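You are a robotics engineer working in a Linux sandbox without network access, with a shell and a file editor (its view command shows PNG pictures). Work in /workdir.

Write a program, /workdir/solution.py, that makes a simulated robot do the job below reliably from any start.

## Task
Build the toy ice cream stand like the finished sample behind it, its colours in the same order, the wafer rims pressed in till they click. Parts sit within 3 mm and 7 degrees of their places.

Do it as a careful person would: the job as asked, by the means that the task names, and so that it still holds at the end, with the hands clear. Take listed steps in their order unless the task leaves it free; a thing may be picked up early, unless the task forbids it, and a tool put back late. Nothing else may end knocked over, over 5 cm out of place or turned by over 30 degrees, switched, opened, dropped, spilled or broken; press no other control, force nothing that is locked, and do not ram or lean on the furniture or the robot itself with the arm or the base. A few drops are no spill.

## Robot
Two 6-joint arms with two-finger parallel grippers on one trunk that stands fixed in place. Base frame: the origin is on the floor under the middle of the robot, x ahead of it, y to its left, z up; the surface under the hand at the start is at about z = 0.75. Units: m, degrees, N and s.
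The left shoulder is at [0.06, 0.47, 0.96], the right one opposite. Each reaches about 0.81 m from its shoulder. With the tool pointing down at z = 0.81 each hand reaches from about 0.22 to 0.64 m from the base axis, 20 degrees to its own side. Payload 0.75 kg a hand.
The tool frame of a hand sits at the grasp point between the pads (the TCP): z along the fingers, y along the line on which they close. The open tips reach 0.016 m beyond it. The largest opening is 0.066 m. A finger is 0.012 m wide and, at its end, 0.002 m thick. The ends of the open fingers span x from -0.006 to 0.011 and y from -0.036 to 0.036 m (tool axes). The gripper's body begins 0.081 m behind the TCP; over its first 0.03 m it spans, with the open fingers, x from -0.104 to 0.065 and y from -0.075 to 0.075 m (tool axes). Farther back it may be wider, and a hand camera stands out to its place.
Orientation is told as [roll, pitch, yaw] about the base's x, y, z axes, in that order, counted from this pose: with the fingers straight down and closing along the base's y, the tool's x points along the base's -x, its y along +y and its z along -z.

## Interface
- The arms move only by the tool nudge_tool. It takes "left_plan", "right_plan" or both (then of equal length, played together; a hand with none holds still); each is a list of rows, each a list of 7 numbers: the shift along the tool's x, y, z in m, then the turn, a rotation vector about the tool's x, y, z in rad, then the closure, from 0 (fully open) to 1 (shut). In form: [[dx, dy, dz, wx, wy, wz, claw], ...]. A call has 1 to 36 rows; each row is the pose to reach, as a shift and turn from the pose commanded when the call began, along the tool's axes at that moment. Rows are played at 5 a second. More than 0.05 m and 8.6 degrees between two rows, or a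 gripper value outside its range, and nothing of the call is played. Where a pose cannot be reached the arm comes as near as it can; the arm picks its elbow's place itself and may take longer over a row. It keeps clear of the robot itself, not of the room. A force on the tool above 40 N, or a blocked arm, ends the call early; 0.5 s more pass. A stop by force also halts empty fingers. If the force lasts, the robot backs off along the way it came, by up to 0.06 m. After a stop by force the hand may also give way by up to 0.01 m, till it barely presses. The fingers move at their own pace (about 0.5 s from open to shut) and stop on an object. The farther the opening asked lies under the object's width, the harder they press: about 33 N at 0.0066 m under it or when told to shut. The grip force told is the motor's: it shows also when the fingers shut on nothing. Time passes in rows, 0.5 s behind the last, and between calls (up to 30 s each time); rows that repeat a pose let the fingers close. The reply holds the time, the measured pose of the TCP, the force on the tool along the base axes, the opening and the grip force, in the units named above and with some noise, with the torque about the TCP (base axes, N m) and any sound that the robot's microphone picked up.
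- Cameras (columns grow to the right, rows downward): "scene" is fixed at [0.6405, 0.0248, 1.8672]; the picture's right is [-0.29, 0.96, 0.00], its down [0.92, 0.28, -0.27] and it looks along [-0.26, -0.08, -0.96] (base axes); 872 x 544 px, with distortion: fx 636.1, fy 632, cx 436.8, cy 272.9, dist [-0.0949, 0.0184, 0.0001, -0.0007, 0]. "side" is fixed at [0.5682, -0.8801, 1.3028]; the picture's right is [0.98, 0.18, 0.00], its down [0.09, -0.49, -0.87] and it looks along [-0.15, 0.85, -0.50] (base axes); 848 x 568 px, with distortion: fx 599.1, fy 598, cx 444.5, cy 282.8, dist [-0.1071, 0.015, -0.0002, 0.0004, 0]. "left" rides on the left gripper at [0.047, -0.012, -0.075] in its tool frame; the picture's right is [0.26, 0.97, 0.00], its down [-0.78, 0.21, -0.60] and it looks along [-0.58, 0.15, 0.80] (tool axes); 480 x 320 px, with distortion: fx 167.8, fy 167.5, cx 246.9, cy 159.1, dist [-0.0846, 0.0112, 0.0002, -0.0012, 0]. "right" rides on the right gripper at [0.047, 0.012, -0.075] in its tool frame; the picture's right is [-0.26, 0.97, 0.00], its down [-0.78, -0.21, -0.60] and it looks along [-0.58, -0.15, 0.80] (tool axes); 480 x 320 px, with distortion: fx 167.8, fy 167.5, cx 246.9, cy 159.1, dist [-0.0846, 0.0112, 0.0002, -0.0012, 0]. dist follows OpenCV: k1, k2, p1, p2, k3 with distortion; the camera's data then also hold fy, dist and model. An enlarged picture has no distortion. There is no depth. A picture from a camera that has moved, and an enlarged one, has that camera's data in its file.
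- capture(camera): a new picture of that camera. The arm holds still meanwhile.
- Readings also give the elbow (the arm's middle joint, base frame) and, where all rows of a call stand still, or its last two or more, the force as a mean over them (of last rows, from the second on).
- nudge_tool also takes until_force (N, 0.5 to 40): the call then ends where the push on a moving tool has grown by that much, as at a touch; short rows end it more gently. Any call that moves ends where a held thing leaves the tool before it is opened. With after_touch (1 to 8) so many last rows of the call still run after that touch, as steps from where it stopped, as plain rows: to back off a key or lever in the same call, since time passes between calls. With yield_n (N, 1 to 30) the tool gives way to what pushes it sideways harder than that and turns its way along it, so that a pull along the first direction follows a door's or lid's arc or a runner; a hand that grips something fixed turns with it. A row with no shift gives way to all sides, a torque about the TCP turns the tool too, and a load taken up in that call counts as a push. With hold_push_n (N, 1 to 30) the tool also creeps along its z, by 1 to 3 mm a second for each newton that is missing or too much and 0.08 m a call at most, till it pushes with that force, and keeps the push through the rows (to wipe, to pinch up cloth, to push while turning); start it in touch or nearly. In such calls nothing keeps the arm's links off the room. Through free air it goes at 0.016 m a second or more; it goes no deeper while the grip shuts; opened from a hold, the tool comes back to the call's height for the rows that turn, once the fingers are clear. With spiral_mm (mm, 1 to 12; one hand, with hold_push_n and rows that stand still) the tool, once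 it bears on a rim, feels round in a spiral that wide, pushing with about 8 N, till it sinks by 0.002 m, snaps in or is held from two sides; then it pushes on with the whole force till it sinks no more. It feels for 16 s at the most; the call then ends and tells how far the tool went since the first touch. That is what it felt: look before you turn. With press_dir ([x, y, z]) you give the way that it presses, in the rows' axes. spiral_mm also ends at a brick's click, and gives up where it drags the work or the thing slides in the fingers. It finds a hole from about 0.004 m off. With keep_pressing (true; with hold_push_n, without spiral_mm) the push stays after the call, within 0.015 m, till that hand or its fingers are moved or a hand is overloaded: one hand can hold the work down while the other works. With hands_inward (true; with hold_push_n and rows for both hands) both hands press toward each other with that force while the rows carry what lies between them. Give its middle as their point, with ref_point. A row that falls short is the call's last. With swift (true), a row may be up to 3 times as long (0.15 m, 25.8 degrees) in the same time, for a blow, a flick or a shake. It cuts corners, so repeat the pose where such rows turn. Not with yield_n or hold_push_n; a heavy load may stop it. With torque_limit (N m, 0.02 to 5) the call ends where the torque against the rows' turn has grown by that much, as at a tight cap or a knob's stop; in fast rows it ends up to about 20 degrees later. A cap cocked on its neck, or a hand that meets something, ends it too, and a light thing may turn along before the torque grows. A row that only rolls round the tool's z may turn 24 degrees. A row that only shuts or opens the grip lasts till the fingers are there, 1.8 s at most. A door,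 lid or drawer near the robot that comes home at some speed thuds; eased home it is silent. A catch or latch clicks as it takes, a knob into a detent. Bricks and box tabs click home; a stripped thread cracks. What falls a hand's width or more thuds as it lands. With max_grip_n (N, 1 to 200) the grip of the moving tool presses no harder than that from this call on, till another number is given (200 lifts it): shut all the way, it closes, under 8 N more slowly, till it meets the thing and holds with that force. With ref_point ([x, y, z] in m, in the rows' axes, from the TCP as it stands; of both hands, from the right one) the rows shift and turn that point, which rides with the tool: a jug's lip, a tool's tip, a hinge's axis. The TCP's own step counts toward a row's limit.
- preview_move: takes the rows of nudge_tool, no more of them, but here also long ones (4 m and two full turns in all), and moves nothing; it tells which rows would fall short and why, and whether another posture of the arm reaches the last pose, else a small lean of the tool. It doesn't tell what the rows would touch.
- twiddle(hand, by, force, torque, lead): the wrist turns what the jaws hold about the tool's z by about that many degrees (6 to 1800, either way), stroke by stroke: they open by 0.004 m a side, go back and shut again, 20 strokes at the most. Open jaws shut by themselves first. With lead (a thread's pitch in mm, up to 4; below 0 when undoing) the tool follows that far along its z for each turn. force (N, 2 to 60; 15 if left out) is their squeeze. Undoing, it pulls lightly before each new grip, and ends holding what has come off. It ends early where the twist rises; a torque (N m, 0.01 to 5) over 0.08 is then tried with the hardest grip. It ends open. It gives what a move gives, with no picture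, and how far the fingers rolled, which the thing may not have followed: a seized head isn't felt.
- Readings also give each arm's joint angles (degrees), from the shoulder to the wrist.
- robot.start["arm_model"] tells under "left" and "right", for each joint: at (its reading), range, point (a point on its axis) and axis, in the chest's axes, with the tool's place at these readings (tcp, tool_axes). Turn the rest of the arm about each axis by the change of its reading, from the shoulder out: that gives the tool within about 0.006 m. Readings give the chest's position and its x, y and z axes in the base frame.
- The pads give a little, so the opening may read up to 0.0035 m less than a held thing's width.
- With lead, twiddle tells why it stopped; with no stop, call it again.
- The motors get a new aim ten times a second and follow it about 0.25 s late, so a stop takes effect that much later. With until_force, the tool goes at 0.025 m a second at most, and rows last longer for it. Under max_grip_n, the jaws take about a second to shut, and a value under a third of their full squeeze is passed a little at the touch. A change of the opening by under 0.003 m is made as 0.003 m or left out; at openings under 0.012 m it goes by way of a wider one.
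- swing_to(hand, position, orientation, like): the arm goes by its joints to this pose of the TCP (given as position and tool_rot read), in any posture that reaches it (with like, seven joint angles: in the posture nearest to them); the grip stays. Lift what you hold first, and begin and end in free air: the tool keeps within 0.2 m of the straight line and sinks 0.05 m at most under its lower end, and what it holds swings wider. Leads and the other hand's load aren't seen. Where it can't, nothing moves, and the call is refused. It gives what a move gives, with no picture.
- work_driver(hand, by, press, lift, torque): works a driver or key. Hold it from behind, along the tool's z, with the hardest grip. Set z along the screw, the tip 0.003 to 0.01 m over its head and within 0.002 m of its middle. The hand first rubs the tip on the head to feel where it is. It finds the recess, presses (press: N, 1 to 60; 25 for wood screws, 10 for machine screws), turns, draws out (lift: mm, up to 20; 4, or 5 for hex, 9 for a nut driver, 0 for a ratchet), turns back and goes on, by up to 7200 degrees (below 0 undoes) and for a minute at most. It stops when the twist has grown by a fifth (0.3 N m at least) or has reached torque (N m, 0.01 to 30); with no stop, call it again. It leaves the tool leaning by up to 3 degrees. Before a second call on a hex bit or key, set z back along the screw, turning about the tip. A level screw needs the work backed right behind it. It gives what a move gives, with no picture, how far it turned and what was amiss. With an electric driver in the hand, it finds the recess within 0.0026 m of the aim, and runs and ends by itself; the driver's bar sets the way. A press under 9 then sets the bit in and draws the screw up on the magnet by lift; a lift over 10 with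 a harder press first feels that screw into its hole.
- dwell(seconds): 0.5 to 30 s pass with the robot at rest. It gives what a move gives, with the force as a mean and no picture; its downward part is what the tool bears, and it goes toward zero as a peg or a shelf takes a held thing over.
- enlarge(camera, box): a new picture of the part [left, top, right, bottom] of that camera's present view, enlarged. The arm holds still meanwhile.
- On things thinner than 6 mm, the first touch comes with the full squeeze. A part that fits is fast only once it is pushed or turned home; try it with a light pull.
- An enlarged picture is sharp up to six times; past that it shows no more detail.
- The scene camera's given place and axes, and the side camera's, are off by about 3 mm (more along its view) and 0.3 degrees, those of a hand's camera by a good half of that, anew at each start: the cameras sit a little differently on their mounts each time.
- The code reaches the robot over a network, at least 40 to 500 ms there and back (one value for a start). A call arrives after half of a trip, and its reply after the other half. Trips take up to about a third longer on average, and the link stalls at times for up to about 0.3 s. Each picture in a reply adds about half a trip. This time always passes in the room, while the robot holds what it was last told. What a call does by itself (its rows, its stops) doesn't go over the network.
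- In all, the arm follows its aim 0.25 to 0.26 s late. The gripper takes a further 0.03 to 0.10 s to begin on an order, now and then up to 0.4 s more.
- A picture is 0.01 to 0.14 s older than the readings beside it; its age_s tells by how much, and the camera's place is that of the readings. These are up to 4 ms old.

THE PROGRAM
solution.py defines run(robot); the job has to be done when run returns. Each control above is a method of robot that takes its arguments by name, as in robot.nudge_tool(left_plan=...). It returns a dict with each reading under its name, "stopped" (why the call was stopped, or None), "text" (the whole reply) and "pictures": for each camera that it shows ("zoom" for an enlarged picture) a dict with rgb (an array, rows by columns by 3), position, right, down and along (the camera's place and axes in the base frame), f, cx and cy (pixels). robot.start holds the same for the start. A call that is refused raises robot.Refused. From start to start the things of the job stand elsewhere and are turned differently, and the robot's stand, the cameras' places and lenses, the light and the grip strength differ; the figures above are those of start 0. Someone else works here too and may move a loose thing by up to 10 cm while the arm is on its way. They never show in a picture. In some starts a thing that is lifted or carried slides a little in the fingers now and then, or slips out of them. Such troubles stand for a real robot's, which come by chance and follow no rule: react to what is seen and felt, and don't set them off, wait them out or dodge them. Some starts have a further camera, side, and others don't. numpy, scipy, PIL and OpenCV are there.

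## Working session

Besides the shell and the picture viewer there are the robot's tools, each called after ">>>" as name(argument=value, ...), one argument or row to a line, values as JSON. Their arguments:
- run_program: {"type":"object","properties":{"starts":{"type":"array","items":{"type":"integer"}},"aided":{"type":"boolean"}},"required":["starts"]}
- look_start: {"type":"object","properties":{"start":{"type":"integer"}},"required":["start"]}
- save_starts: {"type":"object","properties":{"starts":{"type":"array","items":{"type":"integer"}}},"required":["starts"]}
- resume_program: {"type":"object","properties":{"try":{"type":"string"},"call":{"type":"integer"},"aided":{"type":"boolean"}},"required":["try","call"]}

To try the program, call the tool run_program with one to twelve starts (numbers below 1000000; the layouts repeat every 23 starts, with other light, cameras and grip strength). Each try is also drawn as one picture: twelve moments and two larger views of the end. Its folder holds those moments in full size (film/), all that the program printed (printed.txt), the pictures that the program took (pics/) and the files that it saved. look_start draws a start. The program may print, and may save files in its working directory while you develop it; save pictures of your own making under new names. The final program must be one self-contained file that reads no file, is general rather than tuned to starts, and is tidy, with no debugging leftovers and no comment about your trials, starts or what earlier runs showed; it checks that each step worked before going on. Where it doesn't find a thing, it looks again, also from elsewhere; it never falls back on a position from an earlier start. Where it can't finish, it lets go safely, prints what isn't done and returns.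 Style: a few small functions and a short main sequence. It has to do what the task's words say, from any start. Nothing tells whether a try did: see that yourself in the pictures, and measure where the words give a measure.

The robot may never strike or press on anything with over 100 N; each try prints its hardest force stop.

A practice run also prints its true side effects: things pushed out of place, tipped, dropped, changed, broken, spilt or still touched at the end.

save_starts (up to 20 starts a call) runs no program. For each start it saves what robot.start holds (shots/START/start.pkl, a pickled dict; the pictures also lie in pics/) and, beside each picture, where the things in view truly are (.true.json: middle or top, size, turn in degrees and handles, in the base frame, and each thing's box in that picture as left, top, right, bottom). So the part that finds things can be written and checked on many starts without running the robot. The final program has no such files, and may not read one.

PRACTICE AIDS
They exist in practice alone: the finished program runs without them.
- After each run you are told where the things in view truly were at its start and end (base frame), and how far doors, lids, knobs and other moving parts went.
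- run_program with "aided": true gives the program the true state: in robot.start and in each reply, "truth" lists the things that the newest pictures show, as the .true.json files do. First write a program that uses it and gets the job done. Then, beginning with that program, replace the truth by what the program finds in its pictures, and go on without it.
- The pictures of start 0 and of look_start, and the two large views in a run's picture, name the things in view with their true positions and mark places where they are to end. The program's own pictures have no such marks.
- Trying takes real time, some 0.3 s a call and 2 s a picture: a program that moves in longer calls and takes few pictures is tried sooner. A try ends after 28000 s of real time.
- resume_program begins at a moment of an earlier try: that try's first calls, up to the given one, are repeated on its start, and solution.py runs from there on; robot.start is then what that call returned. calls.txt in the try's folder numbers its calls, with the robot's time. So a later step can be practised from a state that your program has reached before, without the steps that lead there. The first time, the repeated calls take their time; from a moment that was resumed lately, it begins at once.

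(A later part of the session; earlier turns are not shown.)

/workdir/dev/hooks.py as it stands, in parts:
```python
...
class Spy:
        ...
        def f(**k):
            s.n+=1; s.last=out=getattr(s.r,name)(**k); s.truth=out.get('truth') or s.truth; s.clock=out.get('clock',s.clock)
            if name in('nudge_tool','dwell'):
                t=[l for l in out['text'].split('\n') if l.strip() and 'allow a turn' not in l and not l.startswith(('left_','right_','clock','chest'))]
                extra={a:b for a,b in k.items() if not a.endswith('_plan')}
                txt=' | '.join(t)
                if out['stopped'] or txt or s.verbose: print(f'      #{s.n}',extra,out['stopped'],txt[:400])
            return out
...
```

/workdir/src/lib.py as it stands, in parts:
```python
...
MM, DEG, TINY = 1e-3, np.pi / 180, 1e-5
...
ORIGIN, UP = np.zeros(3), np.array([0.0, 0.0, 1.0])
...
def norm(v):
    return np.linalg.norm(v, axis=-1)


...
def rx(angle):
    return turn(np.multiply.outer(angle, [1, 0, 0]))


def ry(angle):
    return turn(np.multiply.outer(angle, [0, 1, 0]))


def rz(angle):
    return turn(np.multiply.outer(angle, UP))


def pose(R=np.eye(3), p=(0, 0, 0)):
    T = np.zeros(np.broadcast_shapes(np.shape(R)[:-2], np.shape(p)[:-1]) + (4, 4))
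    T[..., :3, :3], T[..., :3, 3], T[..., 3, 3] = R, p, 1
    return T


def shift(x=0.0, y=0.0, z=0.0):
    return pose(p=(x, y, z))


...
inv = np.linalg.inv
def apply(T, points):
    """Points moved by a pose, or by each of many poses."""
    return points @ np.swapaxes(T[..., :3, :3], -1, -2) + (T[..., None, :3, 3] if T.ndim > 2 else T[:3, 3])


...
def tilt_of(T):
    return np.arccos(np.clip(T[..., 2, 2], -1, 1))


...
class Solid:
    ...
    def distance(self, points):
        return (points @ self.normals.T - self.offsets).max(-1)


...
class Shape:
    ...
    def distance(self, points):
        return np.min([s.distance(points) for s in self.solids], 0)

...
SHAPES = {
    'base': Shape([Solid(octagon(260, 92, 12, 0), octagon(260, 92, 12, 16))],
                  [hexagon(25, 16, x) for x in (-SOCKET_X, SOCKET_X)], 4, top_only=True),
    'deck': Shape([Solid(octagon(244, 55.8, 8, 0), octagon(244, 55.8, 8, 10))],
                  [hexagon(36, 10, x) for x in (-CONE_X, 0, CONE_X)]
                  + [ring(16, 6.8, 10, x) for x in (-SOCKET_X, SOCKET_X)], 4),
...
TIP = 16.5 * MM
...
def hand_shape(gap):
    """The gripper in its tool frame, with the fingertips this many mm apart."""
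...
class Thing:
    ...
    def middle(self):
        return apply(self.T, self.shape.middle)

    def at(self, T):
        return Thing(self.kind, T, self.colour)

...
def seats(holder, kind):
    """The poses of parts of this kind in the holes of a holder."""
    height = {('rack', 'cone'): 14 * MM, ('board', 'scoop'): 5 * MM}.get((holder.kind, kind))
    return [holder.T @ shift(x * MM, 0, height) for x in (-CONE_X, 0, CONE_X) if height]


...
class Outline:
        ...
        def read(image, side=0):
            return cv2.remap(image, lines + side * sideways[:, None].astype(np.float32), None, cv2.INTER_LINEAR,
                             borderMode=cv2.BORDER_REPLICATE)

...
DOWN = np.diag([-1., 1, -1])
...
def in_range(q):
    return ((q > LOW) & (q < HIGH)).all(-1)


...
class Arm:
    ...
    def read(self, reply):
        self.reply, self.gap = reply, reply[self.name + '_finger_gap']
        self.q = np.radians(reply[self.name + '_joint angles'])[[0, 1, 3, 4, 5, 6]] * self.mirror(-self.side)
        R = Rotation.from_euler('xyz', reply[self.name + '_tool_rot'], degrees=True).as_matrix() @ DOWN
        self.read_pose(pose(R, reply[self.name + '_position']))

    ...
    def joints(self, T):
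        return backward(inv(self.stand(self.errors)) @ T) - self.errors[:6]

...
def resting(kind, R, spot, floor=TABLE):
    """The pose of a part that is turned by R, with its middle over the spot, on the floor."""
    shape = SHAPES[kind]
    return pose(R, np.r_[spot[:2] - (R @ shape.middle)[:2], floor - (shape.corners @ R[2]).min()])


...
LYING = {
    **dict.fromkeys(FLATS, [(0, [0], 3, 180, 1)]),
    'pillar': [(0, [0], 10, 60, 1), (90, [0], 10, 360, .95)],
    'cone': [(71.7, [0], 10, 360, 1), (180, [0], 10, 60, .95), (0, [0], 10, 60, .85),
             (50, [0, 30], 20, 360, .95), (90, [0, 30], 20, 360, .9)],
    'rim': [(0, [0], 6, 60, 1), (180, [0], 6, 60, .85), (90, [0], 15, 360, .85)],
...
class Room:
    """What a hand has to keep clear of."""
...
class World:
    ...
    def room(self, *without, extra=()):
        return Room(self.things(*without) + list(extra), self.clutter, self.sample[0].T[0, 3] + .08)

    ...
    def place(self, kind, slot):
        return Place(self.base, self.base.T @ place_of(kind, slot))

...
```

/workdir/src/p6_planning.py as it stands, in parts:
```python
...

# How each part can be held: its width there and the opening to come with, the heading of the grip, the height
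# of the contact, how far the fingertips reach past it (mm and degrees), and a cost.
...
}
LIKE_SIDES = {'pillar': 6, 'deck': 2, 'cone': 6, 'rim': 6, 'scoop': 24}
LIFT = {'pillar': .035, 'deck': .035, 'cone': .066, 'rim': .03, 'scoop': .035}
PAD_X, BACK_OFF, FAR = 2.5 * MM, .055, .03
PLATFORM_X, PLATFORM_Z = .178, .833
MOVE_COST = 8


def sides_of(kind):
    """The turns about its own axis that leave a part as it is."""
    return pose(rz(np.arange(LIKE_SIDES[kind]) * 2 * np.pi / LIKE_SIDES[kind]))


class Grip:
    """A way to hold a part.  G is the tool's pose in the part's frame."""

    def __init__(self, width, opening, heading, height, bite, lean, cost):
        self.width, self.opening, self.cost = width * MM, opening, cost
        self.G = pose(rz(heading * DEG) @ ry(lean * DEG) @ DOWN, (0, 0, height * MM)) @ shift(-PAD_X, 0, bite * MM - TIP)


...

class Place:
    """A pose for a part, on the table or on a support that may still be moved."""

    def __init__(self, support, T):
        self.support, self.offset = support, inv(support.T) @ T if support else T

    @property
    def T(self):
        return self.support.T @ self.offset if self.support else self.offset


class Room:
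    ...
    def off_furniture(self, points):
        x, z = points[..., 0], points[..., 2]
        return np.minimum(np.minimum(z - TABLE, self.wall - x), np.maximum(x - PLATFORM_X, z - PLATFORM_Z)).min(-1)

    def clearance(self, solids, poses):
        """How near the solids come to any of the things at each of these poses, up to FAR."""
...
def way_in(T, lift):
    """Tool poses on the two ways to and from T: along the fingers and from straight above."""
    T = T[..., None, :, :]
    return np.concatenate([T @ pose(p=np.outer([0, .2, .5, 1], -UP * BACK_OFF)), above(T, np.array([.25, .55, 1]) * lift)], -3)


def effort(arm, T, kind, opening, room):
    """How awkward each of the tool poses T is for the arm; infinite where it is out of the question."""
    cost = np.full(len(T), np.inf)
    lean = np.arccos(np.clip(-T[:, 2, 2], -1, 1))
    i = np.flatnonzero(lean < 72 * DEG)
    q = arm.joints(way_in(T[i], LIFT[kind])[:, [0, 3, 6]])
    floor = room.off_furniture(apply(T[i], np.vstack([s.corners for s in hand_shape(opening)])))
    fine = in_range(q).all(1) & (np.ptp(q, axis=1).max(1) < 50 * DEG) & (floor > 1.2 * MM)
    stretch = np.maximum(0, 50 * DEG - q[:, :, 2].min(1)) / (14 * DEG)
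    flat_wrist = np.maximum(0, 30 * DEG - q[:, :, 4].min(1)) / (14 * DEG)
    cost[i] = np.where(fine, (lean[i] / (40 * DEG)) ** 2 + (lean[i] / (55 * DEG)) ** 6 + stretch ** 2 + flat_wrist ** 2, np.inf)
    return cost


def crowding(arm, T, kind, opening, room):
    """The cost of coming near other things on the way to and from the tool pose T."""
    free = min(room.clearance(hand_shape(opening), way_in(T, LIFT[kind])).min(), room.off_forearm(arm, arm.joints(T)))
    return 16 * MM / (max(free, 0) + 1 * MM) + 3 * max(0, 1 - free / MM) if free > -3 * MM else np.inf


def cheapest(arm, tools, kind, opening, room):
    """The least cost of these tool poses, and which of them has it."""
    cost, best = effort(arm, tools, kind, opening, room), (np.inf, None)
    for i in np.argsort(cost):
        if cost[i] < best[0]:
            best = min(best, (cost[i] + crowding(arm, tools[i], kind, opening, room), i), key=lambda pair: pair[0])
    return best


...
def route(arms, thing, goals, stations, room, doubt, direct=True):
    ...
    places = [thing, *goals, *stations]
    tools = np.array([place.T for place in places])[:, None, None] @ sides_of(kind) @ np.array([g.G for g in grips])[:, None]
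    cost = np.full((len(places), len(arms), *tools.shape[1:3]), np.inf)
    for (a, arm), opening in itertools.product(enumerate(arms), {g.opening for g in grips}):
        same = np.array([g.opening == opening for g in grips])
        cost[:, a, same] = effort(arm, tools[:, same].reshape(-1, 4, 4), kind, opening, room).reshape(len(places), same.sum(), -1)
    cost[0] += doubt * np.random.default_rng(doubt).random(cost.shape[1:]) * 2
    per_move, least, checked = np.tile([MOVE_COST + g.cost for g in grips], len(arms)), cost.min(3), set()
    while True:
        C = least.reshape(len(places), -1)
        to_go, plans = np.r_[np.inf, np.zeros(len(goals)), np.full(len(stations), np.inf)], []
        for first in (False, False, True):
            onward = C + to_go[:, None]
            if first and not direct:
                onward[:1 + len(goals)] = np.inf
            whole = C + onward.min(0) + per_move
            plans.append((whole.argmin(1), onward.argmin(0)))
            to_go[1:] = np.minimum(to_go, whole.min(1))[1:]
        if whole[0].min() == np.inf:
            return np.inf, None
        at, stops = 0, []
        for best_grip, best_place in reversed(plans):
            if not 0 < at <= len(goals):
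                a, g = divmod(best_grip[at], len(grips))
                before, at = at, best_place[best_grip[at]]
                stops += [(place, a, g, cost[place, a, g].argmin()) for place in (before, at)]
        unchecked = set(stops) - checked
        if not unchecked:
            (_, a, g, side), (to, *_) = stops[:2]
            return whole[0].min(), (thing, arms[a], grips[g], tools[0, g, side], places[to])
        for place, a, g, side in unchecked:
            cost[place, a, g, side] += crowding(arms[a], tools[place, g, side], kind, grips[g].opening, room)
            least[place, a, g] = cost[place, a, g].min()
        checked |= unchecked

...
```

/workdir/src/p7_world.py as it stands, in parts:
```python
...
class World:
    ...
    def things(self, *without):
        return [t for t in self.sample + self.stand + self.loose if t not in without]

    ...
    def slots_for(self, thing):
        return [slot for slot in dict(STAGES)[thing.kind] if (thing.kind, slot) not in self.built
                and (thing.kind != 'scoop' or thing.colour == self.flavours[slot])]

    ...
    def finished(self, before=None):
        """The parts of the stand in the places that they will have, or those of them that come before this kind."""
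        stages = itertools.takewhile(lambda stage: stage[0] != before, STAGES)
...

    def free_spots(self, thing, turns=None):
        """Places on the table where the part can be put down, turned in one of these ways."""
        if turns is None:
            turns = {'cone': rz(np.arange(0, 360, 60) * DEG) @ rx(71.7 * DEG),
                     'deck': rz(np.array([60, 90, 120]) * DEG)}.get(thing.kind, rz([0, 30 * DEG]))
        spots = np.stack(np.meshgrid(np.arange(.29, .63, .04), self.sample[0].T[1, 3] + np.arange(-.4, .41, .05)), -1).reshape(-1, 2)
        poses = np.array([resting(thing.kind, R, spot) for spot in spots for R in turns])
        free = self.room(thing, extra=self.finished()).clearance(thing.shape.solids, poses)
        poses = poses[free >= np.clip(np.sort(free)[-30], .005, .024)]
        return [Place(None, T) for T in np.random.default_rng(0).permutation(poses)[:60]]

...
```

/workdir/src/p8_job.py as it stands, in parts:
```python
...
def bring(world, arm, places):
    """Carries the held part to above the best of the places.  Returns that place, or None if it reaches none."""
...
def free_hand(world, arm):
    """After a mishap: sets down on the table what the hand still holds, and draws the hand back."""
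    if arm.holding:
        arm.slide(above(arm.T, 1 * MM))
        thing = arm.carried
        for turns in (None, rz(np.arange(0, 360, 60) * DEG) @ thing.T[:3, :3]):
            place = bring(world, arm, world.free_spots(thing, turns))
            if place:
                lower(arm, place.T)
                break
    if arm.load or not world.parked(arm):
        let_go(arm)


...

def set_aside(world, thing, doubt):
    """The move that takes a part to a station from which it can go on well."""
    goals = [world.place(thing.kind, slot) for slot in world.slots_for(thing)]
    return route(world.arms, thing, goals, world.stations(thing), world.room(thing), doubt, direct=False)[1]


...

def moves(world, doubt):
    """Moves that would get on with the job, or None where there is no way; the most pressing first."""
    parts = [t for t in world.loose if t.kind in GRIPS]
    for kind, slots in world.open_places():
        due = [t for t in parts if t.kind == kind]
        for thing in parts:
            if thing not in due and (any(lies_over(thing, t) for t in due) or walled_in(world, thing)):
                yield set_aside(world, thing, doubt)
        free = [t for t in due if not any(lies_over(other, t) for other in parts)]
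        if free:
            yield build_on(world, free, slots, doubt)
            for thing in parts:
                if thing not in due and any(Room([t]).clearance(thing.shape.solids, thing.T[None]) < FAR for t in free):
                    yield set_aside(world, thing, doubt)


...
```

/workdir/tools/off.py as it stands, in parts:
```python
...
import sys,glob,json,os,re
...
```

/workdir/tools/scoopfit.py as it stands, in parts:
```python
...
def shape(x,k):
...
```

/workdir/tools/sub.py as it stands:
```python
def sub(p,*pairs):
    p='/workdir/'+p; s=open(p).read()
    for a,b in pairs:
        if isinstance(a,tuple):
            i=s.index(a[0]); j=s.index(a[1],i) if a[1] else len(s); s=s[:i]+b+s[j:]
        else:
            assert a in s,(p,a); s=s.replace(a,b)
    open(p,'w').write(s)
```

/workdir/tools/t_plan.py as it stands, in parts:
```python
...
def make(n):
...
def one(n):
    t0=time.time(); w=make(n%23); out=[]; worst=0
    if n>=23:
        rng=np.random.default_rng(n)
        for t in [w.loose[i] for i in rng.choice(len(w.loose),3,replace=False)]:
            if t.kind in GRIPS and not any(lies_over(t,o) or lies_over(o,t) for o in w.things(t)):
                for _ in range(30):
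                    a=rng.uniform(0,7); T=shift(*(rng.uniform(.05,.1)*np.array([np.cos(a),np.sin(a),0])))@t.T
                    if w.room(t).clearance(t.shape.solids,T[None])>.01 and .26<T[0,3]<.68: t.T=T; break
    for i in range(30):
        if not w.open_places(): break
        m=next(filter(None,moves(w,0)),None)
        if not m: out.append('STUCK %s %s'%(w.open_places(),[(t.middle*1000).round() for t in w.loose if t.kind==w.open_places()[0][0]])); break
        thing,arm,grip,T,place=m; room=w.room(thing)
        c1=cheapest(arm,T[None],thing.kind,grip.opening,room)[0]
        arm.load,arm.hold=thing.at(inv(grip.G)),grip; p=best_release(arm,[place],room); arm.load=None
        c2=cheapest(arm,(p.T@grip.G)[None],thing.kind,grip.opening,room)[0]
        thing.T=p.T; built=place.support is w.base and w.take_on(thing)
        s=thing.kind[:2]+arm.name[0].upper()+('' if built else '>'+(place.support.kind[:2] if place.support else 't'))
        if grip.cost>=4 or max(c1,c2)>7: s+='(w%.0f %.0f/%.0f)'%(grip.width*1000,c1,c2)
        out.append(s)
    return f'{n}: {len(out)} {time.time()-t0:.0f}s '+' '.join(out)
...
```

```bash
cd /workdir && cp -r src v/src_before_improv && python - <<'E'
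import sys; sys.path.insert(0,'tools')
from sub import sub
sub('src/p6_planning.py',
(("# How each part can be held","LIKE_SIDES ="),'''# How each part is usually held.  The grip's offset along the part's x, its height, its heading and its skew; how far
# the fingertips reach past the contact, best first (mm and degrees); a cost.
GRIPS = {
    'pillar': [(0, 48, 0, 0, (9,), 0), (0, 48, 30, 0, (9,), 4)],
    'deck': [(x, 5, 0, 0, (3.5, 2, .5, -1, -2.5), abs(x) / 10) for x in (0, -34, 34, -68, 68, -92, 92)],
    'cone': [(0, 69, 0, 0, (10,), 0), (0, 69, 30, 0, (10,), 2.5), (0, 45, 30, 0, (7,), 4), (0, 25, 30, 0, (5,), 5)],
    'rim': [(0, 12.7, 0, 0, (8, 5, 2), 0)],
    'scoop': [(0, 26, 0, 0, (7,), 0)],
}
# How it can be held at a pinch: the least and the most of the same five figures.
PINCHES = {
    'pillar': [(0, 15, -30, 0, 3), (0, 58, 30, 0, 9)],
    'deck': [(-104, 5, -8, 0, -2.5), (104, 5, 8, 0, 3.5)],
    'cone': [(0, 16, -30, -22, 2), (0, 69, 30, 22, 10)],
    'rim': [(0, 12.7, -30, -6, 1), (0, 12.7, 30, 6, 8)],
    'scoop': [(0, 25, -8, -25, 2), (0, 30, 8, 25, 8)],
}
'''),
(("class Grip:","class Place:"),'''def grip_pose(offset, height, heading, skew, bite, lean):
    """The tool's pose in the frame of the part."""
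    R = rz(heading * DEG) @ rx(skew * DEG) @ ry(lean * DEG) @ DOWN
    contact = np.stack(np.broadcast_arrays(offset, 0, height), -1) * MM
    return pose(R, contact) @ pose(p=np.multiply.outer(bite * MM - TIP, UP) - [PAD_X, 0, 0])


class Grip:
    """A way to hold a part: the tool's pose G in its frame, its width there, and the opening (mm) to come with."""

    def __init__(self, kind, figures, cost, usual=True):
        self.figures, self.G, self.cost, self.usual = figures, grip_pose(*figures), cost, usual
        x, y, z = (apply(inv(self.G), SHAPES[kind].points) - [PAD_X, 0, TIP]).T
        beside = np.maximum(np.abs(x) - 6 * MM + .2 * z, z)
        held, near = (y[beside <= max(beside.min(), margin)] for margin in (0, 3 * MM))
        self.G, self.width = self.G @ shift(y=(held.min() + held.max()) / 2), np.ptp(held)
        self.opening = min(int(max(self.width / MM + 9.5, np.ptp(near) / MM + 7)), 65)
        skin = apply(inv(self.G), SHAPES[kind].skin)
        self.fits = self.width > 10 * MM and min(solid.distance(skin).min() for solid in hand_shape(self.opening)) > 2 * MM


@functools.cache
def grips_of(kind):
    grips = [Grip(kind, (*where, bite, lean), cost + .25 * (bites[0] - bite))
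             for *where, bites, cost in GRIPS[kind] for bite in bites for lean in range(-170, 181, 10)]
    return [grip for grip in grips if grip.fits]


'''),
(("def effort(","def crowding("),'''def effort(arm, T, kind, openings, room):
    """How awkward each of the tool poses T is for the arm; infinite where it is out of the question."""
    cost, lean, openings = np.full(len(T), np.inf), np.pi - tilt_of(T), np.broadcast_to(openings, len(T))
    for opening in set(openings):
        i = np.flatnonzero((openings == opening) & (lean < 72 * DEG))
        q = arm.joints(way_in(T[i], LIFT[kind])[:, [0, 3, 6]])
        floor = room.off_furniture(apply(T[i], np.vstack([s.corners for s in hand_shape(opening)])))
        fine = in_range(q).all(1) & (np.ptp(q, axis=1).max(1) < 50 * DEG) & (floor > 1.2 * MM)
        strains = [lean[i] / 40, (q[:, :, 1].max(1) - 64 * DEG) / 3, (50 * DEG - q[:, :, 2].min(1)) / 14, (30 * DEG - q[:, :, 4].min(1)) / 14]
        cost[i] = np.where(fine, np.square(np.maximum(strains, 0) / DEG).sum(0) + (lean[i] / (55 * DEG)) ** 6, np.inf)
    return cost


'''),
(("def cheapest(","    while True:"),'''def cheapest(arm, tools, kind, openings, room):
    """The least cost of these tool poses, and which of them has it."""
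    cost, best, openings = effort(arm, tools, kind, openings, room), (np.inf, None), np.broadcast_to(openings, len(tools))
    for i in np.argsort(cost):
        if cost[i] < best[0]:
            best = min(best, (cost[i] + crowding(arm, tools[i], kind, openings[i], room), i), key=lambda pair: pair[0])
    return best


def tools_at(poses, kind, grips):
    """The tool's pose for each pose of a part, each grip and each side; and the opening for each."""
    tools = np.array(poses)[:, None, None] @ sides_of(kind) @ np.array([grip.G for grip in grips])[:, None]
    return tools, np.broadcast_to([[grip.opening] for grip in grips], tools.shape[:3]).ravel()


def easiest_pick(arms, thing, room):
    tools, openings = tools_at([thing.T], thing.kind, grips_of(thing.kind))
    return min(cheapest(arm, tools.reshape(-1, 4, 4), thing.kind, openings, room)[0] for arm in arms)


def improvised(arm, thing, room):
    """Grips for a part that lies too awkwardly for the usual ones: many are drawn, and the best are varied."""
    kind, rng, best = thing.kind, np.random.default_rng(0), []
    low, high = np.c_[PINCHES[kind], [-180, 180]]
    draws, sides = rng.uniform(low, high, (30000, 6)), rng.choice(thing.T @ sides_of(kind), 30000)
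    for scatter in (.1, .06, .04, 0):
        for i in np.flatnonzero(effort(arm, sides @ grip_pose(*draws.T), kind, 30, room) < np.inf)[:150 if best else 500]:
            skew, bite = draws[i, 3:5]
            grip = Grip(kind, draws[i], 6 + (skew / 12) ** 2 + .4 * (high[4] - bite), usual=False)
            if grip.fits:
                best.append((grip.cost + cheapest(arm, sides[[i]] @ grip.G, kind, grip.opening, room)[0], grip, sides[i]))
        best = sorted((trial for trial in best if trial[0] < np.inf), key=lambda trial: trial[0])[:8]
        if not best:
            break
        draws, sides = np.array([grip.figures for _, grip, _ in best] * 100), np.array([side for *_, side in best] * 100)
        draws = np.clip(draws + scatter * rng.normal(size=draws.shape) * np.minimum(high - low, 100), low, high)
    return [grip for _, grip, _ in best]


def route(arms, thing, goals, stations, room, doubt, direct=True, more_grips=()):
    """The cheapest way to get a part to one of the goals, by way of stations if need be or if it may not go direct.

    Returns its cost and its first move: the part, the arm, its grip, its pose at the part, and the place to take it to."""
    kind, grips, places = thing.kind, [*grips_of(thing.kind), *more_grips], [thing, *goals, *stations]
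    tools, openings = tools_at([place.T for place in places], kind, grips)
    cost = np.stack([effort(arm, tools.reshape(-1, 4, 4), kind, openings, room).reshape(tools.shape[:3]) for arm in arms], 1)
    cost[0] += doubt * np.random.default_rng(doubt).random(cost.shape[1:]) * 2
    cost[[getattr(place, 'support', None) is not None for place in places], :, len(grips_of(kind)):] = np.inf
    per_move, least, checked = np.tile([MOVE_COST + g.cost for g in grips], len(arms)), cost.min(3), set()
'''))
E
python - <<'E'
exec(open('/workdir/tools/t_plan.py').read().split("def one")[0])
for k in GRIPS:
    gs=grips_of(k); print(k,len(gs))
    seen={}
    for g in gs: seen.setdefault(tuple(g.figures[:3]),[]).append((g.figures[5],round(g.width*1000),g.opening)) if g.figures[4]==GRIPS[k][0][4][0] or k=='cone' else 0
    for a,b in list(seen.items())[:4]: print('  ',a,[x for x in b if x[0]%30==0])
def why(n,kind,xy):
    w=make(n); thing=min([t for t in w.loose if t.kind==kind],key=lambda t:norm(t.middle[:2]*1000-xy)); room=w.room(thing)
    t0=time.time(); print(n,kind,thing.middle*1000,'usual %.1f'%easiest_pick(w.arms,thing,room),'%.1fs'%(time.time()-t0))
    for arm in w.arms:
        t0=time.time(); gs=improvised(arm,thing,room)
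        for g in gs[:1]:
            T=thing.T@sides_of(kind)@g.G; c,i=cheapest(arm,T,kind,g.opening,room)
            print('   ',arm.name,g.figures,'w%.0f/%d'%(g.width*1000,g.opening),'cost %.1f+%.1f'%(g.cost,c),'clear %.1f'%(room.clearance(hand_shape(g.opening),way_in(T[i],LIFT[kind])).min()*1000),'tool %.0f'%(180-tilt_of(T[i])/DEG),arm.joints(T[i])/DEG,'%.1fs'%(time.time()-t0))
for a in [(7,'cone',(200,178)),(10,'deck',(631,-151)),(11,'cone',(638,34)),(11,'cone',(627,221)),(12,'cone',(559,207)),(16,'cone',(507,196)),(18,'scoop',(650,8)),(19,'cone',(598,-98)),(3,'cone',(623,261))]: why(*a)
E
```

```text
pillar 72
   (0, 48, 0) [(-150, 24, 33), (-120, 24, 33), (-90, 24, 33), (-60, 24, 33), (-30, 24, 33), (0, 24, 33), (30, 24, 33), (60, 24, 33), (90, 24, 33), (120, 24, 33), (150, 24, 33), (180, 24, 33)]
   (0, 48, 30) [(-150, 27, 36), (-120, 27, 36), (-90, 27, 36), (-60, 27, 36), (-30, 27, 36), (0, 27, 36), (30, 27, 36), (60, 27, 36), (90, 27, 36), (120, 27, 36), (150, 27, 36), (180, 27, 36)]
deck 820
   (0, 5, 0) [(-150, 56, 65), (-30, 56, 65), (0, 56, 65), (30, 56, 65), (150, 56, 65), (180, 56, 65)]
   (-34, 5, 0) [(-150, 56, 65), (-120, 56, 65), (-30, 56, 65), (0, 56, 65), (30, 56, 65), (150, 56, 65), (180, 56, 65)]
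   (34, 5, 0) [(-150, 56, 65), (-30, 56, 65), (0, 56, 65), (30, 56, 65), (60, 56, 65), (150, 56, 65), (180, 56, 65)]
   (-68, 5, 0) [(-150, 56, 65), (-120, 56, 65), (-90, 56, 65), (-60, 56, 65), (-30, 56, 65), (0, 56, 65), (30, 56, 65), (150, 56, 65), (180, 56, 65)]
cone 144
   (0, 69, 0) [(-150, 48, 57), (-120, 48, 57), (-90, 48, 57), (-60, 48, 57), (-30, 48, 57), (0, 48, 57), (30, 48, 57), (60, 48, 57), (90, 48, 57), (120, 48, 57), (150, 48, 57), (180, 48, 57)]
   (0, 69, 30) [(-150, 54, 63), (-120, 54, 63), (-90, 54, 63), (-60, 54, 63), (-30, 54, 63), (0, 54, 63), (30, 54, 63), (60, 54, 63), (90, 54, 63), (120, 54, 63), (150, 54, 63), (180, 54, 63)]
   (0, 45, 30) [(-150, 42, 51), (-120, 42, 51), (-90, 42, 51), (-60, 43, 52), (-30, 54, 63), (0, 54, 63), (30, 54, 63), (60, 43, 52), (90, 42, 51), (120, 42, 51), (150, 42, 51), (180, 40, 50)]
   (0, 25, 30) [(-150, 24, 34), (-120, 26, 35), (-90, 26, 35), (-60, 27, 36), (-30, 44, 55), (0, 54, 63), (30, 44, 55), (60, 27, 36), (90, 26, 35), (120, 26, 35), (150, 24, 34), (180, 24, 33)]
rim 108
   (0, 12.7, 0) [(-150, 51, 60), (-120, 51, 60), (-90, 51, 60), (-60, 51, 60), (-30, 51, 60), (0, 51, 60), (30, 51, 60), (60, 51, 60), (90, 51, 60), (120, 51, 60), (150, 51, 60), (180, 51, 60)]
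scoop 36
   (0, 26, 0) [(-150, 49, 58), (-120, 49, 58), (-90, 49, 58), (-60, 48, 57), (-30, 48, 57), (0, 48, 57), (30, 48, 57), (60, 49, 58), (90, 48, 57), (120, 48, 57), (150, 49, 58), (180, 49, 58)]
7 cone [199.9 177.6 785. ] usual 2.0 0.1s
    left [   0.    32.8   14.     0.2   10.  -162. ] w31/41 cost 6.0+1.3 clear 14.2 tool 18 [-54.9  21.1 120.1 -20.4  49.4 -41.5] 3.7s
    right [  0.   16.    1.    3.3   5.7 133.6] w15/24 cost 7.8+4.5 clear 6.3 tool 47 [ 66.8  64.6  42.   47.   59.7 -90.8] 1.8s
10 deck [ 630.6 -150.6  754.9] usual 1.6 0.1s
    right [104.    5.   -7.7   0.    2.4  11.8] w58/65 cost 6.4+1.4 clear 16.1 tool 12 [ 15.2  63.2  41.9  15.7  68.  107.5] 4.3s
11 cone [638.4  34.4 769.7] usual inf 0.1s
    left [  0.   69.   25.3  13.7   9.9 -12.1] w52/61 cost 7.3+3.3 clear 8.7 tool 43 [-44.5  64.7  44.1  34.7  37.7 124.8] 5.3s
    right [  0.   69.   30.  -21.5   8.5  -8.6] w49/58 cost 9.8+6.8 clear 10.6 tool 51 [  45.5   67.9   41.7  -30.5   21.9 -121.8] 3.3s
11 cone [626.9 220.6 761.4] usual inf 0.0s
    left [  0.   69.    0.    7.3   7.4 -64.7] w47/56 cost 7.4+3.1 clear 5.1 tool 26 [-18.4  50.4  68.9 -12.3  36.2 -67.3] 4.3s
12 cone [558.5 206.8 761.3] usual inf 0.1s
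    left [ 0.  68.5  9.   1.4  6.7 82.4] w50/59 cost 7.3+2.3 clear 7.3 tool 23 [ -20.1   57.8   52.7  -24.4   65.2 -157.5] 5.7s
16 cone [506.6 195.8 761.3] usual 19.7 0.3s
    left [  0.   16.  -25.1  -2.2   2.4 -74.4] w19/28 cost 9.1+2.2 clear 6.3 tool 5 [ -29.6   54.7   57.9   -5.7   72.8 -159.6] 5.9s
18 scoop [649.7   8.4 775.8] usual inf 0.0s
    left [  0.   28.3   6.2  -1.1   2.4 -50.1] w46/55 cost 8.2+7.6 clear 7.9 tool 50 [-37.9  68.2  41.2  -7.1  22.    9.9] 3.4s
19 cone [597.9 -98.5 761.5] usual inf 0.0s
    right [  0.   68.9  -7.2  -7.7   9.7 -61.7] w49/58 cost 6.5+2.1 clear 7.7 tool 20 [28.9 56.6 54.6  9.  47.9 87.4] 4.7s
3 cone [623.2 260.8 761.6] usual 7.4 0.2s
    left [  0.   27.9 -21.7   4.4   4.8  73.9] w27/37 cost 8.2+2.9 clear 5.9 tool 8 [-20.3  62.1  43.3  -0.7  68.2 -78.4] 5.5s
```

```bash
cd /workdir && python - <<'E'
import sys; sys.path.insert(0,'tools')
from sub import sub
sub('src/p6_planning.py',
(("        x, y, z = (apply(inv(self.G), SHAPES","@functools.cache\ndef grips_of"),'''        points = apply(inv(self.G), SHAPES[kind].points) - [PAD_X, 0, TIP]
        beside = np.maximum(np.abs(points[:, 0]) - 6 * MM + .2 * points[:, 2], points[:, 2])
        held, near = (points[beside <= max(beside.min(), margin)] for margin in (0, 3 * MM))
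        contacts = held[[held[:, 1].argmin(), held[:, 1].argmax()]]
        self.G, self.width = self.G @ shift(y=contacts[:, 1].mean()), np.ptp(held[:, 1])
        self.opening = min(int(max(self.width / MM + 9.5, np.ptp(near[:, 1]) / MM + 7)), 65)
        skin, on_pads = apply(inv(self.G), SHAPES[kind].skin), held[held[:, 2] > -20 * MM, 1]
        self.fits = (len(on_pads) > 0 and np.ptp(on_pads) > max(self.width - 1 * MM, 10 * MM)
                     and min(solid.distance(skin).min() for solid in hand_shape(self.opening)) > 2 * MM)


'''),
("def improvised(arm, thing, room):","def improvised(arm, thing, room, seed):"),
("thing.kind, np.random.default_rng(0), []","thing.kind, np.random.default_rng(seed), []"),
)
sub('src/p6_planning.py',
('''        contacts = held[[held[:, 1].argmin(), held[:, 1].argmax()]]
        self.G, self.width = self.G @ shift(y=contacts[:, 1].mean()), np.ptp(held[:, 1])''','''        self.G, self.width = self.G @ shift(y=(held[:, 1].min() + held[:, 1].max()) / 2), np.ptp(held[:, 1])'''))
sub('src/p7_world.py',
(("    def free_spots(",None),'''    def free_spots(self, thing, attitude, count=60):
        """Places on the table where the part can be put down in this attitude, with one heading or another."""
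        turns = rz(np.arange(60, 121, 30) * DEG if thing.kind == 'deck' else np.arange(0, 360, 45) * DEG) @ attitude
        spots = np.stack(np.meshgrid(np.arange(.29, .63, .04), self.sample[0].T[1, 3] + np.arange(-.4, .41, .05)), -1).reshape(-1, 2)
        poses = np.array([resting(thing.kind, R, spot) for spot in spots for R in turns])
        free = self.room(thing, extra=self.finished()).clearance(thing.shape.solids, poses)
        poses = poses[free >= np.clip(np.sort(free)[-30], .005, .024)]
        return [Place(None, T) for T in np.random.default_rng(0).permutation(poses)[:count]]

    def stations(self, thing):
        """Free places where a part can be put down on its way: in its holder, or on the table as such parts lie or as it does."""
        places = [Place(holder, T) for holder in self.loose for T in seats(holder, thing.kind)]
        places = [p for p in places if all(norm(t.middle - thing.at(p.T).middle) > .05 for t in self.things(p.support))]
        usual = rx(LYING[thing.kind][0][0] * DEG)
        odd = abs(tilt_of(thing.T) - tilt_of(usual)) > 25 * DEG
        return places + self.free_spots(thing, usual) + (self.free_spots(thing, thing.T[:3, :3], 30) if odd else [])
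'''))
sub('src/p8_job.py',
('''        for turns in (None, rz(np.arange(0, 360, 60) * DEG) @ thing.T[:3, :3]):
            place = bring(world, arm, world.free_spots(thing, turns))''','''        for attitude in (rx(LYING[thing.kind][0][0] * DEG), thing.T[:3, :3]):
            place = bring(world, arm, world.free_spots(thing, attitude))'''),
(("def set_aside(","def moves("),'''def routes(world, thing, slots, doubt, direct=True):
    """The cheapest route for the part to each of the slots.  Stations and improvised grips are only tried as need be."""
    def plan(stations=(), grips=()):
        found = [route(world.arms, thing, [world.place(thing.kind, slot)], stations, room, doubt, direct, grips) for slot in slots]
        return found, [cost for cost, _ in found]

    room = world.room(thing)
    found, costs = plan()
    if max(costs) > 2.5 * MOVE_COST:
        stations = world.stations(thing)
        found, costs = plan(stations)
        if min(costs) > 3 * MOVE_COST and (min(costs) == np.inf or easiest_pick(world.arms, thing, room) > 6):
            found, costs = plan(stations, [grip for arm in world.arms for grip in improvised(arm, thing, room, doubt)])
    return found


def set_aside(world, thing, doubt):
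    """The move that takes a part to a station from which it can go on well."""
    return min(routes(world, thing, world.slots_for(thing), doubt, direct=False), key=lambda found: found[0])[1]


def build_on(world, parts, slots, doubt):
    """The hardest move of the best way to share these parts out among the slots."""
    found = {}
    for thing in parts:
        own = [slot for slot in slots if slot in world.slots_for(thing)]
        found.update(zip(itertools.product([thing], own), routes(world, thing, own, doubt)) if own else ())
    costs = np.array([[min(found.get((thing, slot), [np.inf])[0], 999) for slot in slots] for thing in parts])
    chosen = [found[parts[i], slots[j]] for i, j in zip(*linear_sum_assignment(costs)) if costs[i, j] < 999]
    return max(chosen, key=lambda r: r[0], default=(0, None))[1]


'''))
sub('tools/t_plan.py',("if grip.cost>=4 or","if grip.cost>=3 or"),("s+='(w%.0f %.0f/%.0f)'%(grip.width*1000,c1,c2)","s+='(%s%.0f %.0f/%.0f)'%('w' if grip.usual else 'I',grip.figures[0] or grip.width*1000,c1,c2)"))
E
export OMP_NUM_THREADS=1 OPENBLAS_NUM_THREADS=1; time python tools/t_plan.py 3 5 7 10 11 12 16 18 19 20
```

```text
3: 14 43s piR piL deL coL>t(I27 3/1) coL>t(w42 1/1) coL coL coL riL riL riL scR scR scR
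5: 14 35s piR(w27 7/3) piR>t piL coL>t deL coL coL coL riL riL riL scR(w49 3/11) scR scR
7: 13 128s coL>t piR piL deL coL>t(w42 5/2) coL coL riL riL scR>t scR scL STUCK [('cone', [1])] [array([200., 178., 785.])]
10: 13 30s coL>t(I40 7/3) piL piR deR(w34 5/1) coL coL coR riL riR riL scR scR scR
11: 11 139s piL(w27 4/2) piR deR coL>t(I47 3/1) coR coL riL riL scR scR STUCK [('cone', [1])] [array([638.,  34., 770.])]
12: 16 72s scL>t coL>t(I50 2/1) piR piL coL>t deL coL>t(I48 2/1) coL coL coR riL riL riL scL scR scL
16: 13 44s coL>t(I19 2/1) piL piR deL coL(w54 2/9) coL coL riL riL riL scR scR scR
18: 16 77s scL>t(I46 7/3) piL piR deL coL>t(w26 5/1) coL>t coR coR coL riL riL riL scR>t scR scL scL
19: 13 29s coR>t(I49 2/1) piL piR deR coL coL coR riL riL riL scR scR scR
20: 15 39s piR piL coL>t deR(w-68 2/2) coL coL coR riL riL riL scR>t scR>t scR scL scL
real	5m24.754s
user	10m21.758s
sys	0m3.770s
```

```bash
cd /workdir && python - <<'E'
import sys; sys.path.insert(0,'tools')
from sub import sub
sub('src/p6_planning.py',
('''    """A pose for a part, on the table or on a support that may still be moved."""

    def __init__(self, support, T):
        self.support, self.offset = support, inv(support.T) @ T if support else T
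''','''    """A pose for a part, on the table or on a support that may still be moved; rest is the place that it settles into."""

    def __init__(self, support, T, rest=None):
        self.support, self.offset, self.rest = support, inv(support.T) @ T if support else T, rest or self
'''),
("[*grips_of(thing.kind), *more_grips], [thing, *goals, *stations]","[*grips_of(thing.kind), *more_grips], [Place(None, thing.T), *goals, *stations]"),
("    cost[[getattr(place, 'support', None) is not None for place in places], :, len(grips_of(kind)):] = np.inf\n",
 "    cost[[place.support is not None for place in places], :, len(grips_of(kind)):] = np.inf\n    rests = np.array([places.index(place.rest) for place in places])\n"),
("            to_go[1:] = np.minimum(to_go, whole.min(1))[1:]\n","            to_go[1:] = (np.minimum(to_go, whole.min(1))[rests] + TIP_COST * (rests != range(len(rests))))[1:]\n"),
('''                before, at = at, best_place[best_grip[at]]
                stops += [(place, a, g, cost[place, a, g].argmin()) for place in (before, at)]
''','''                to = best_place[best_grip[at]]
                stops += [(place, a, g, cost[place, a, g].argmin()) for place in (at, to)]
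                at = rests[to]
'''),
("MOVE_COST = 8\n","MOVE_COST, TIP_COST = 8, 4\nSETTLES = {'cone': (40, 105), 'rim': (0, 76)}   # from these tilts a part that is let go settles as such parts lie\n"))
sub('src/p7_world.py',
(("    def stations(",None),'''    def stations(self, thing):
        """Free places where a part can be put down on its way: in its holder or on the table.  One that lies
        oddly may also be put down as it is, or so far turned that it settles the usual way."""
        kind, tilt, usual = thing.kind, tilt_of(thing.T) / DEG, LYING[thing.kind][0][0]
        places = [Place(holder, T) for holder in self.loose for T in seats(holder, kind)]
        places = [p for p in places if all(norm(t.middle - thing.at(p.T).middle) > .05 for t in self.things(p.support))]
        spots, halfway = self.free_spots(thing, rx(usual * DEG)), np.clip(tilt, *SETTLES.get(kind, (0, 0)))
        if abs(halfway - usual) > 8:
            places += [Place(None, resting(kind, p.T[:3, :3] @ rx((halfway - usual) * DEG), thing.at(p.T).middle), p) for p in spots]
        return places + spots + (self.free_spots(thing, thing.T[:3, :3], 30) if abs(tilt - halfway) > 8 else [])
'''))
sub('tools/t_plan.py',("thing.T=p.T; built","thing.T=p.T if place.rest is place else place.rest.T; built"),("place.support else 't'))","place.support else 't' if place.rest is place else 'TIP'))"))
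E
cat > tools/t_odd.py <<'E'
exec(open('/workdir/tools/t_plan.py').read().split("def one")[0])
def one(a):
    n,kind,tilt,heading,spot=a; w=make(n); thing=[t for t in w.loose if t.kind==kind][0]; w.loose=[t for t in w.loose if t is thing or t.kind in('rack','board')]
    for t in w.finished(before=kind):
        w.built[t.kind,len(w.built)+5]=t
    thing.T=resting(kind,rz(heading*DEG)@rx(tilt*DEG),np.array(spot)); out=[]; t0=time.time()
    for i in range(5):
        c,m=min(routes(w,thing,w.slots_for(thing)[:1],0),key=lambda f:f[0])
        if not m: out.append('STUCK'); break
        _,arm,grip,T,place=m; thing.T=place.rest.T
        out.append('%s%s h%.0f tool%.0f>%s%.0f[%.0f]'%(arm.name[0],'' if grip.usual else 'I',grip.figures[1],180-tilt_of(T)/DEG,place.support.kind if place.support else 't',tilt_of(place.T)/DEG,c))
        if place.support is w.base: break
    return f'{a} {time.time()-t0:.0f}s '+' '.join(out)
if __name__=='__main__':
    from multiprocessing import Pool
    jobs=[(0,k,t,h,s) for k,t in (('cone',180),('rim',180),('rim',90),('scoop',38),('scoop',116),('pillar',90),('deck',180)) for h,s in ((20,(.33,.15)),(140,(.6,-.12)),(250,(.35,-.2)))]
    for x in Pool(2).imap(one,jobs): print(x,flush=True)
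E
export OMP_NUM_THREADS=1 OPENBLAS_NUM_THREADS=1; time python tools/t_odd.py;  time python tools/t_plan.py 7 11
```

```text
(0, 'cone', 180, 20, (0.33, 0.15)) 3s l h45 tool40>t105[35] l h69 tool32>base0[16]
(0, 'cone', 180, 140, (0.6, -0.12)) 2s r h45 tool40>t105[36] r h69 tool32>base0[16]
(0, 'cone', 180, 250, (0.35, -0.2)) 2s r h45 tool40>t105[35] r h69 tool32>base0[16]
(0, 'rim', 180, 20, (0.33, 0.15)) 5s STUCK
(0, 'rim', 180, 140, (0.6, -0.12)) 2s STUCK
(0, 'rim', 180, 250, (0.35, -0.2)) 4s STUCK
(0, 'rim', 90, 20, (0.33, 0.15)) 0s l h13 tool48>base0[17]
(0, 'rim', 90, 140, (0.6, -0.12)) 2s r h13 tool48>t90[31] r h13 tool48>base0[16]
(0, 'rim', 90, 250, (0.35, -0.2)) 0s r h13 tool48>base0[16]
(0, 'scoop', 38, 20, (0.33, 0.15)) 2s l h26 tool23>base0[12]
(0, 'scoop', 38, 140, (0.6, -0.12)) 0s r h26 tool25>base0[17]
(0, 'scoop', 38, 250, (0.35, -0.2)) 1s r h26 tool2>base0[13]
(0, 'scoop', 116, 20, (0.33, 0.15)) 3s r h26 tool48>base0[22]
(0, 'scoop', 116, 140, (0.6, -0.12)) 5s r h26 tool27>t116[30] r h26 tool56>base0[19]
(0, 'scoop', 116, 250, (0.35, -0.2)) 3s r h26 tool56>base0[20]
(0, 'pillar', 90, 20, (0.33, 0.15)) 7s rI h56 tool33>t0[30] l h48 tool0>base0[9]
(0, 'pillar', 90, 140, (0.6, -0.12)) 6s STUCK
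(0, 'pillar', 90, 250, (0.35, -0.2)) 5s STUCK
(0, 'deck', 180, 20, (0.33, 0.15)) 12s STUCK
(0, 'deck', 180, 140, (0.6, -0.12)) 8s STUCK
(0, 'deck', 180, 250, (0.35, -0.2)) 7s STUCK
7: 16 80s coL>t piR piL deL coL>TIP(w42 3/1) coL>t(w42 6/1) coL coL coL riL riL riL scR>t scR scL scL
11: 14 47s coL>TIP(I52 3/2) piL(w27 4/2) piR deR coL>t(I48 3/1) coL coR coL riL riL riL scR scR scR
real	0m43.904s
user	1m14.625s
sys	0m3.985s

real	1m20.593s
user	2m4.903s
sys	0m1.015s
```

```bash
cd /workdir && python - <<'E'
import sys; sys.path.insert(0,'tools')
from sub import sub
sub('src/p6_planning.py',("(0, 48, 30, 0, (9,), 4)","(0, 48, 30, 0, (9, 5), 4)"),("(0, 12.7, 0, 0, (8, 5, 2), 0)]","(0, 12.7, 0, 0, (8, 5, 2), 0), (0, 12.7, 0, 0, (-1, -3), 5), (0, 12.7, 30, 0, (3, 0, -2), 8)]"))
sub('tools/t_odd.py',("(('cone',180),('rim',180),('rim',90),('scoop',38),('scoop',116),('pillar',90),('deck',180))","(('rim',180),('pillar',90))"))
E
export OMP_NUM_THREADS=1 OPENBLAS_NUM_THREADS=1; time python tools/t_odd.py
```

```text
(0, 'rim', 180, 20, (0.33, 0.15)) 5s STUCK
(0, 'rim', 180, 140, (0.6, -0.12)) 3s STUCK
(0, 'rim', 180, 250, (0.35, -0.2)) 4s STUCK
(0, 'pillar', 90, 20, (0.33, 0.15)) 0s l h48 tool40>base0[19]
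(0, 'pillar', 90, 140, (0.6, -0.12)) 1s r h48 tool30>t90[35] l h48 tool40>base0[18]
(0, 'pillar', 90, 250, (0.35, -0.2)) 1s r h48 tool40>base0[21]
real	0m8.308s
user	0m13.201s
sys	0m1.928s
```

```bash
cd /workdir && sed -i "s/'rim': (0, 76)/'rim': (0, 83)/" src/p6_planning.py; export OMP_NUM_THREADS=1 OPENBLAS_NUM_THREADS=1; time python tools/t_odd.py; time python tools/t_plan.py 0 1 2 4 6 8 9 13 14 15 17 21 22
```

```text
(0, 'rim', 180, 20, (0.33, 0.15)) 5s STUCK
(0, 'rim', 180, 140, (0.6, -0.12)) 3s STUCK
(0, 'rim', 180, 250, (0.35, -0.2)) 5s STUCK
(0, 'pillar', 90, 20, (0.33, 0.15)) 0s l h48 tool40>base0[19]
(0, 'pillar', 90, 140, (0.6, -0.12)) 1s r h48 tool30>t90[35] l h48 tool40>base0[18]
(0, 'pillar', 90, 250, (0.35, -0.2)) 1s r h48 tool40>base0[21]
0: 14 60s piL piR deL coL>t(I47 4/1) coL>t(w26 1/1) coL(w54 8/3) coR coR riL riL riL scR scR scR
1: 15 38s scL>t piR>t piR piL coL>t deL coL coL coL riL riL riL scR(w48 10/5) scL scR
2: 14 54s piR piR deR coL>t(I51 2/1) coL(w54 1/8) coL coR riL>t riL riL riR scR scR scR
4: 16 39s coL>t piR>t piR piL deL coL>t(w42 4/1) coL>t coL coL coL riL riL riL scR scR scL
6: 13 27s coL>t(w42 1/1) piL piR deL coL coL coL riL riL riL scR scR scR
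8: 15 38s piL piL deL coL>t coL coL coL riL riL riL scR>t scR>t scL scL scL
9: 12 34s piR piR deR coL(w54 1/10) coL coL(w48 4/7) riL riR riL scR(w49 3/11) scR scR
13: 15 45s coR>t piR>t piR piL deL coL>t coL coL coR riL riL riL scR scR scR
14: 15 36s coL>t(w42 1/1) piL piR deL coL>t(w27 5/1) coL>t(w26 1/1) coL coL coL riL riL riL scR scR scR
15: 13 49s piL piR deL coL>t(I33 2/1) coL coR coL riL riL riL scL scL scR
17: 14 30s piL piR coR>t deR coL>t(w26 2/1) coL coR coR riR riL riL scR scR scR
21: 13 56s piL piR coR>t deR coR coR coL riL riL riR scR scR scR
22: 12 36s piL piR deL coL(w54 3/7) coL coL riL riL riL scL scL scR
real	0m8.274s
user	0m12.928s
sys	0m1.870s

real	4m35.588s
user	8m50.226s
sys	0m4.642s
```

```bash
cd /workdir; python - <<'E'
exec(open('/workdir/tools/t_plan.py').read().split("def one")[0])
w=make(0); room=Room([],wall=2)
for name,R in (('pick',rx(np.pi)),('put',rx(83*DEG))):
    P=resting('rim',R,np.array([.4,.2]))
    ok=set()
    for g in grips_of('rim'):
        T=P@sides_of('rim')@g.G
        fl=room.off_furniture(apply(T,np.vstack([s.corners for s in hand_shape(g.opening)])))
        good=(fl>1.2*MM)&(np.pi-tilt_of(T)<72*DEG)
        if good.any(): ok.add((g.figures[2],g.figures[4],g.figures[5]))
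    for h,b in sorted({o[:2] for o in ok}): print(name,h,b,sorted(o[2] for o in ok if o[:2]==(h,b)))
E
```

```text
pick 0 -3 [-170, -160, -150, -140, 140, 150, 160, 170, 180]
pick 0 -1 [-170, -160, -150, 150, 160, 170, 180]
pick 0 2 [-170, 180]
pick 30 -2 [-170, -160, -150, 150, 160, 170, 180]
pick 30 0 [-170, -160, 160, 170, 180]
pick 30 3 [180]
put 0 -3 [-130, -120, -110, -100, -90, -80, -70, -60, -50, -40, 30, 40, 50, 60, 70, 80, 90, 100, 110, 120]
put 0 -1 [-130, -120, -110, -100, -90, -80, -70, -60, -50, -40, 30, 40, 50, 60, 70, 80, 90, 100, 110, 120]
put 0 2 [-130, -120, -110, -100, -90, -80, -70, -60, -50, -40, 30, 40, 50, 60, 70, 80, 90, 100, 110, 120]
put 0 5 [-130, -120, -110, -100, -90, -80, -70, -60, -50, -40, 30, 40, 50, 60, 70, 80, 90, 100, 110, 120]
put 0 8 [-100, -90, -80, -70, 70, 80, 90]
put 30 -2 [-140, -130, -120, -110, -100, -90, -80, -70, -60, -50, -40, 20, 30, 40, 50, 60, 70, 80, 90, 100, 110, 120, 130]
put 30 0 [-140, -130, -120, -110, -100, -90, -80, -70, -60, -50, -40, 20, 30, 40, 50, 60, 70, 80, 90, 100, 110, 120, 130]
put 30 3 [-140, -130, -120, -110, -100, -90, -80, -70, -60, -50, -40, 30, 40, 50, 60, 70, 80, 90, 100, 110, 120, 130]
```

```bash
cd /workdir && python - <<'E'
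import sys; sys.path.insert(0,'tools')
from sub import sub
sub('src/p6_planning.py',(", (0, 12.7, 30, 0, (3, 0, -2), 8)]","]"))
sub('src/p7_world.py',("            places += [Place(None, resting(kind, p.T[:3, :3] @ rx((halfway - usual) * DEG), thing.at(p.T).middle), p) for p in spots]",
"""            turn_over = rx((halfway - usual) * DEG) @ rz(30 * DEG * (kind == 'rim'))
            places += [Place(None, resting(kind, p.T[:3, :3] @ turn_over, thing.at(p.T).middle), p) for p in spots]"""))
E
export OMP_NUM_THREADS=1 OPENBLAS_NUM_THREADS=1; time python tools/t_odd.py
```

```text
(0, 'rim', 180, 20, (0.33, 0.15)) 5s l h13 tool40>t83[34] l h13 tool10>base0[11]
(0, 'rim', 180, 140, (0.6, -0.12)) 9s r h13 tool20>t180[49] l h13 tool40>t83[34] l h13 tool10>base0[11]
(0, 'rim', 180, 250, (0.35, -0.2)) 5s r h13 tool40>t83[35] l h13 tool0>base0[11]
(0, 'pillar', 90, 20, (0.33, 0.15)) 0s l h48 tool40>base0[19]
(0, 'pillar', 90, 140, (0.6, -0.12)) 1s r h48 tool30>t90[35] l h48 tool40>base0[18]
(0, 'pillar', 90, 250, (0.35, -0.2)) 1s r h48 tool40>base0[21]
real	0m11.365s
user	0m19.253s
sys	0m1.951s
```

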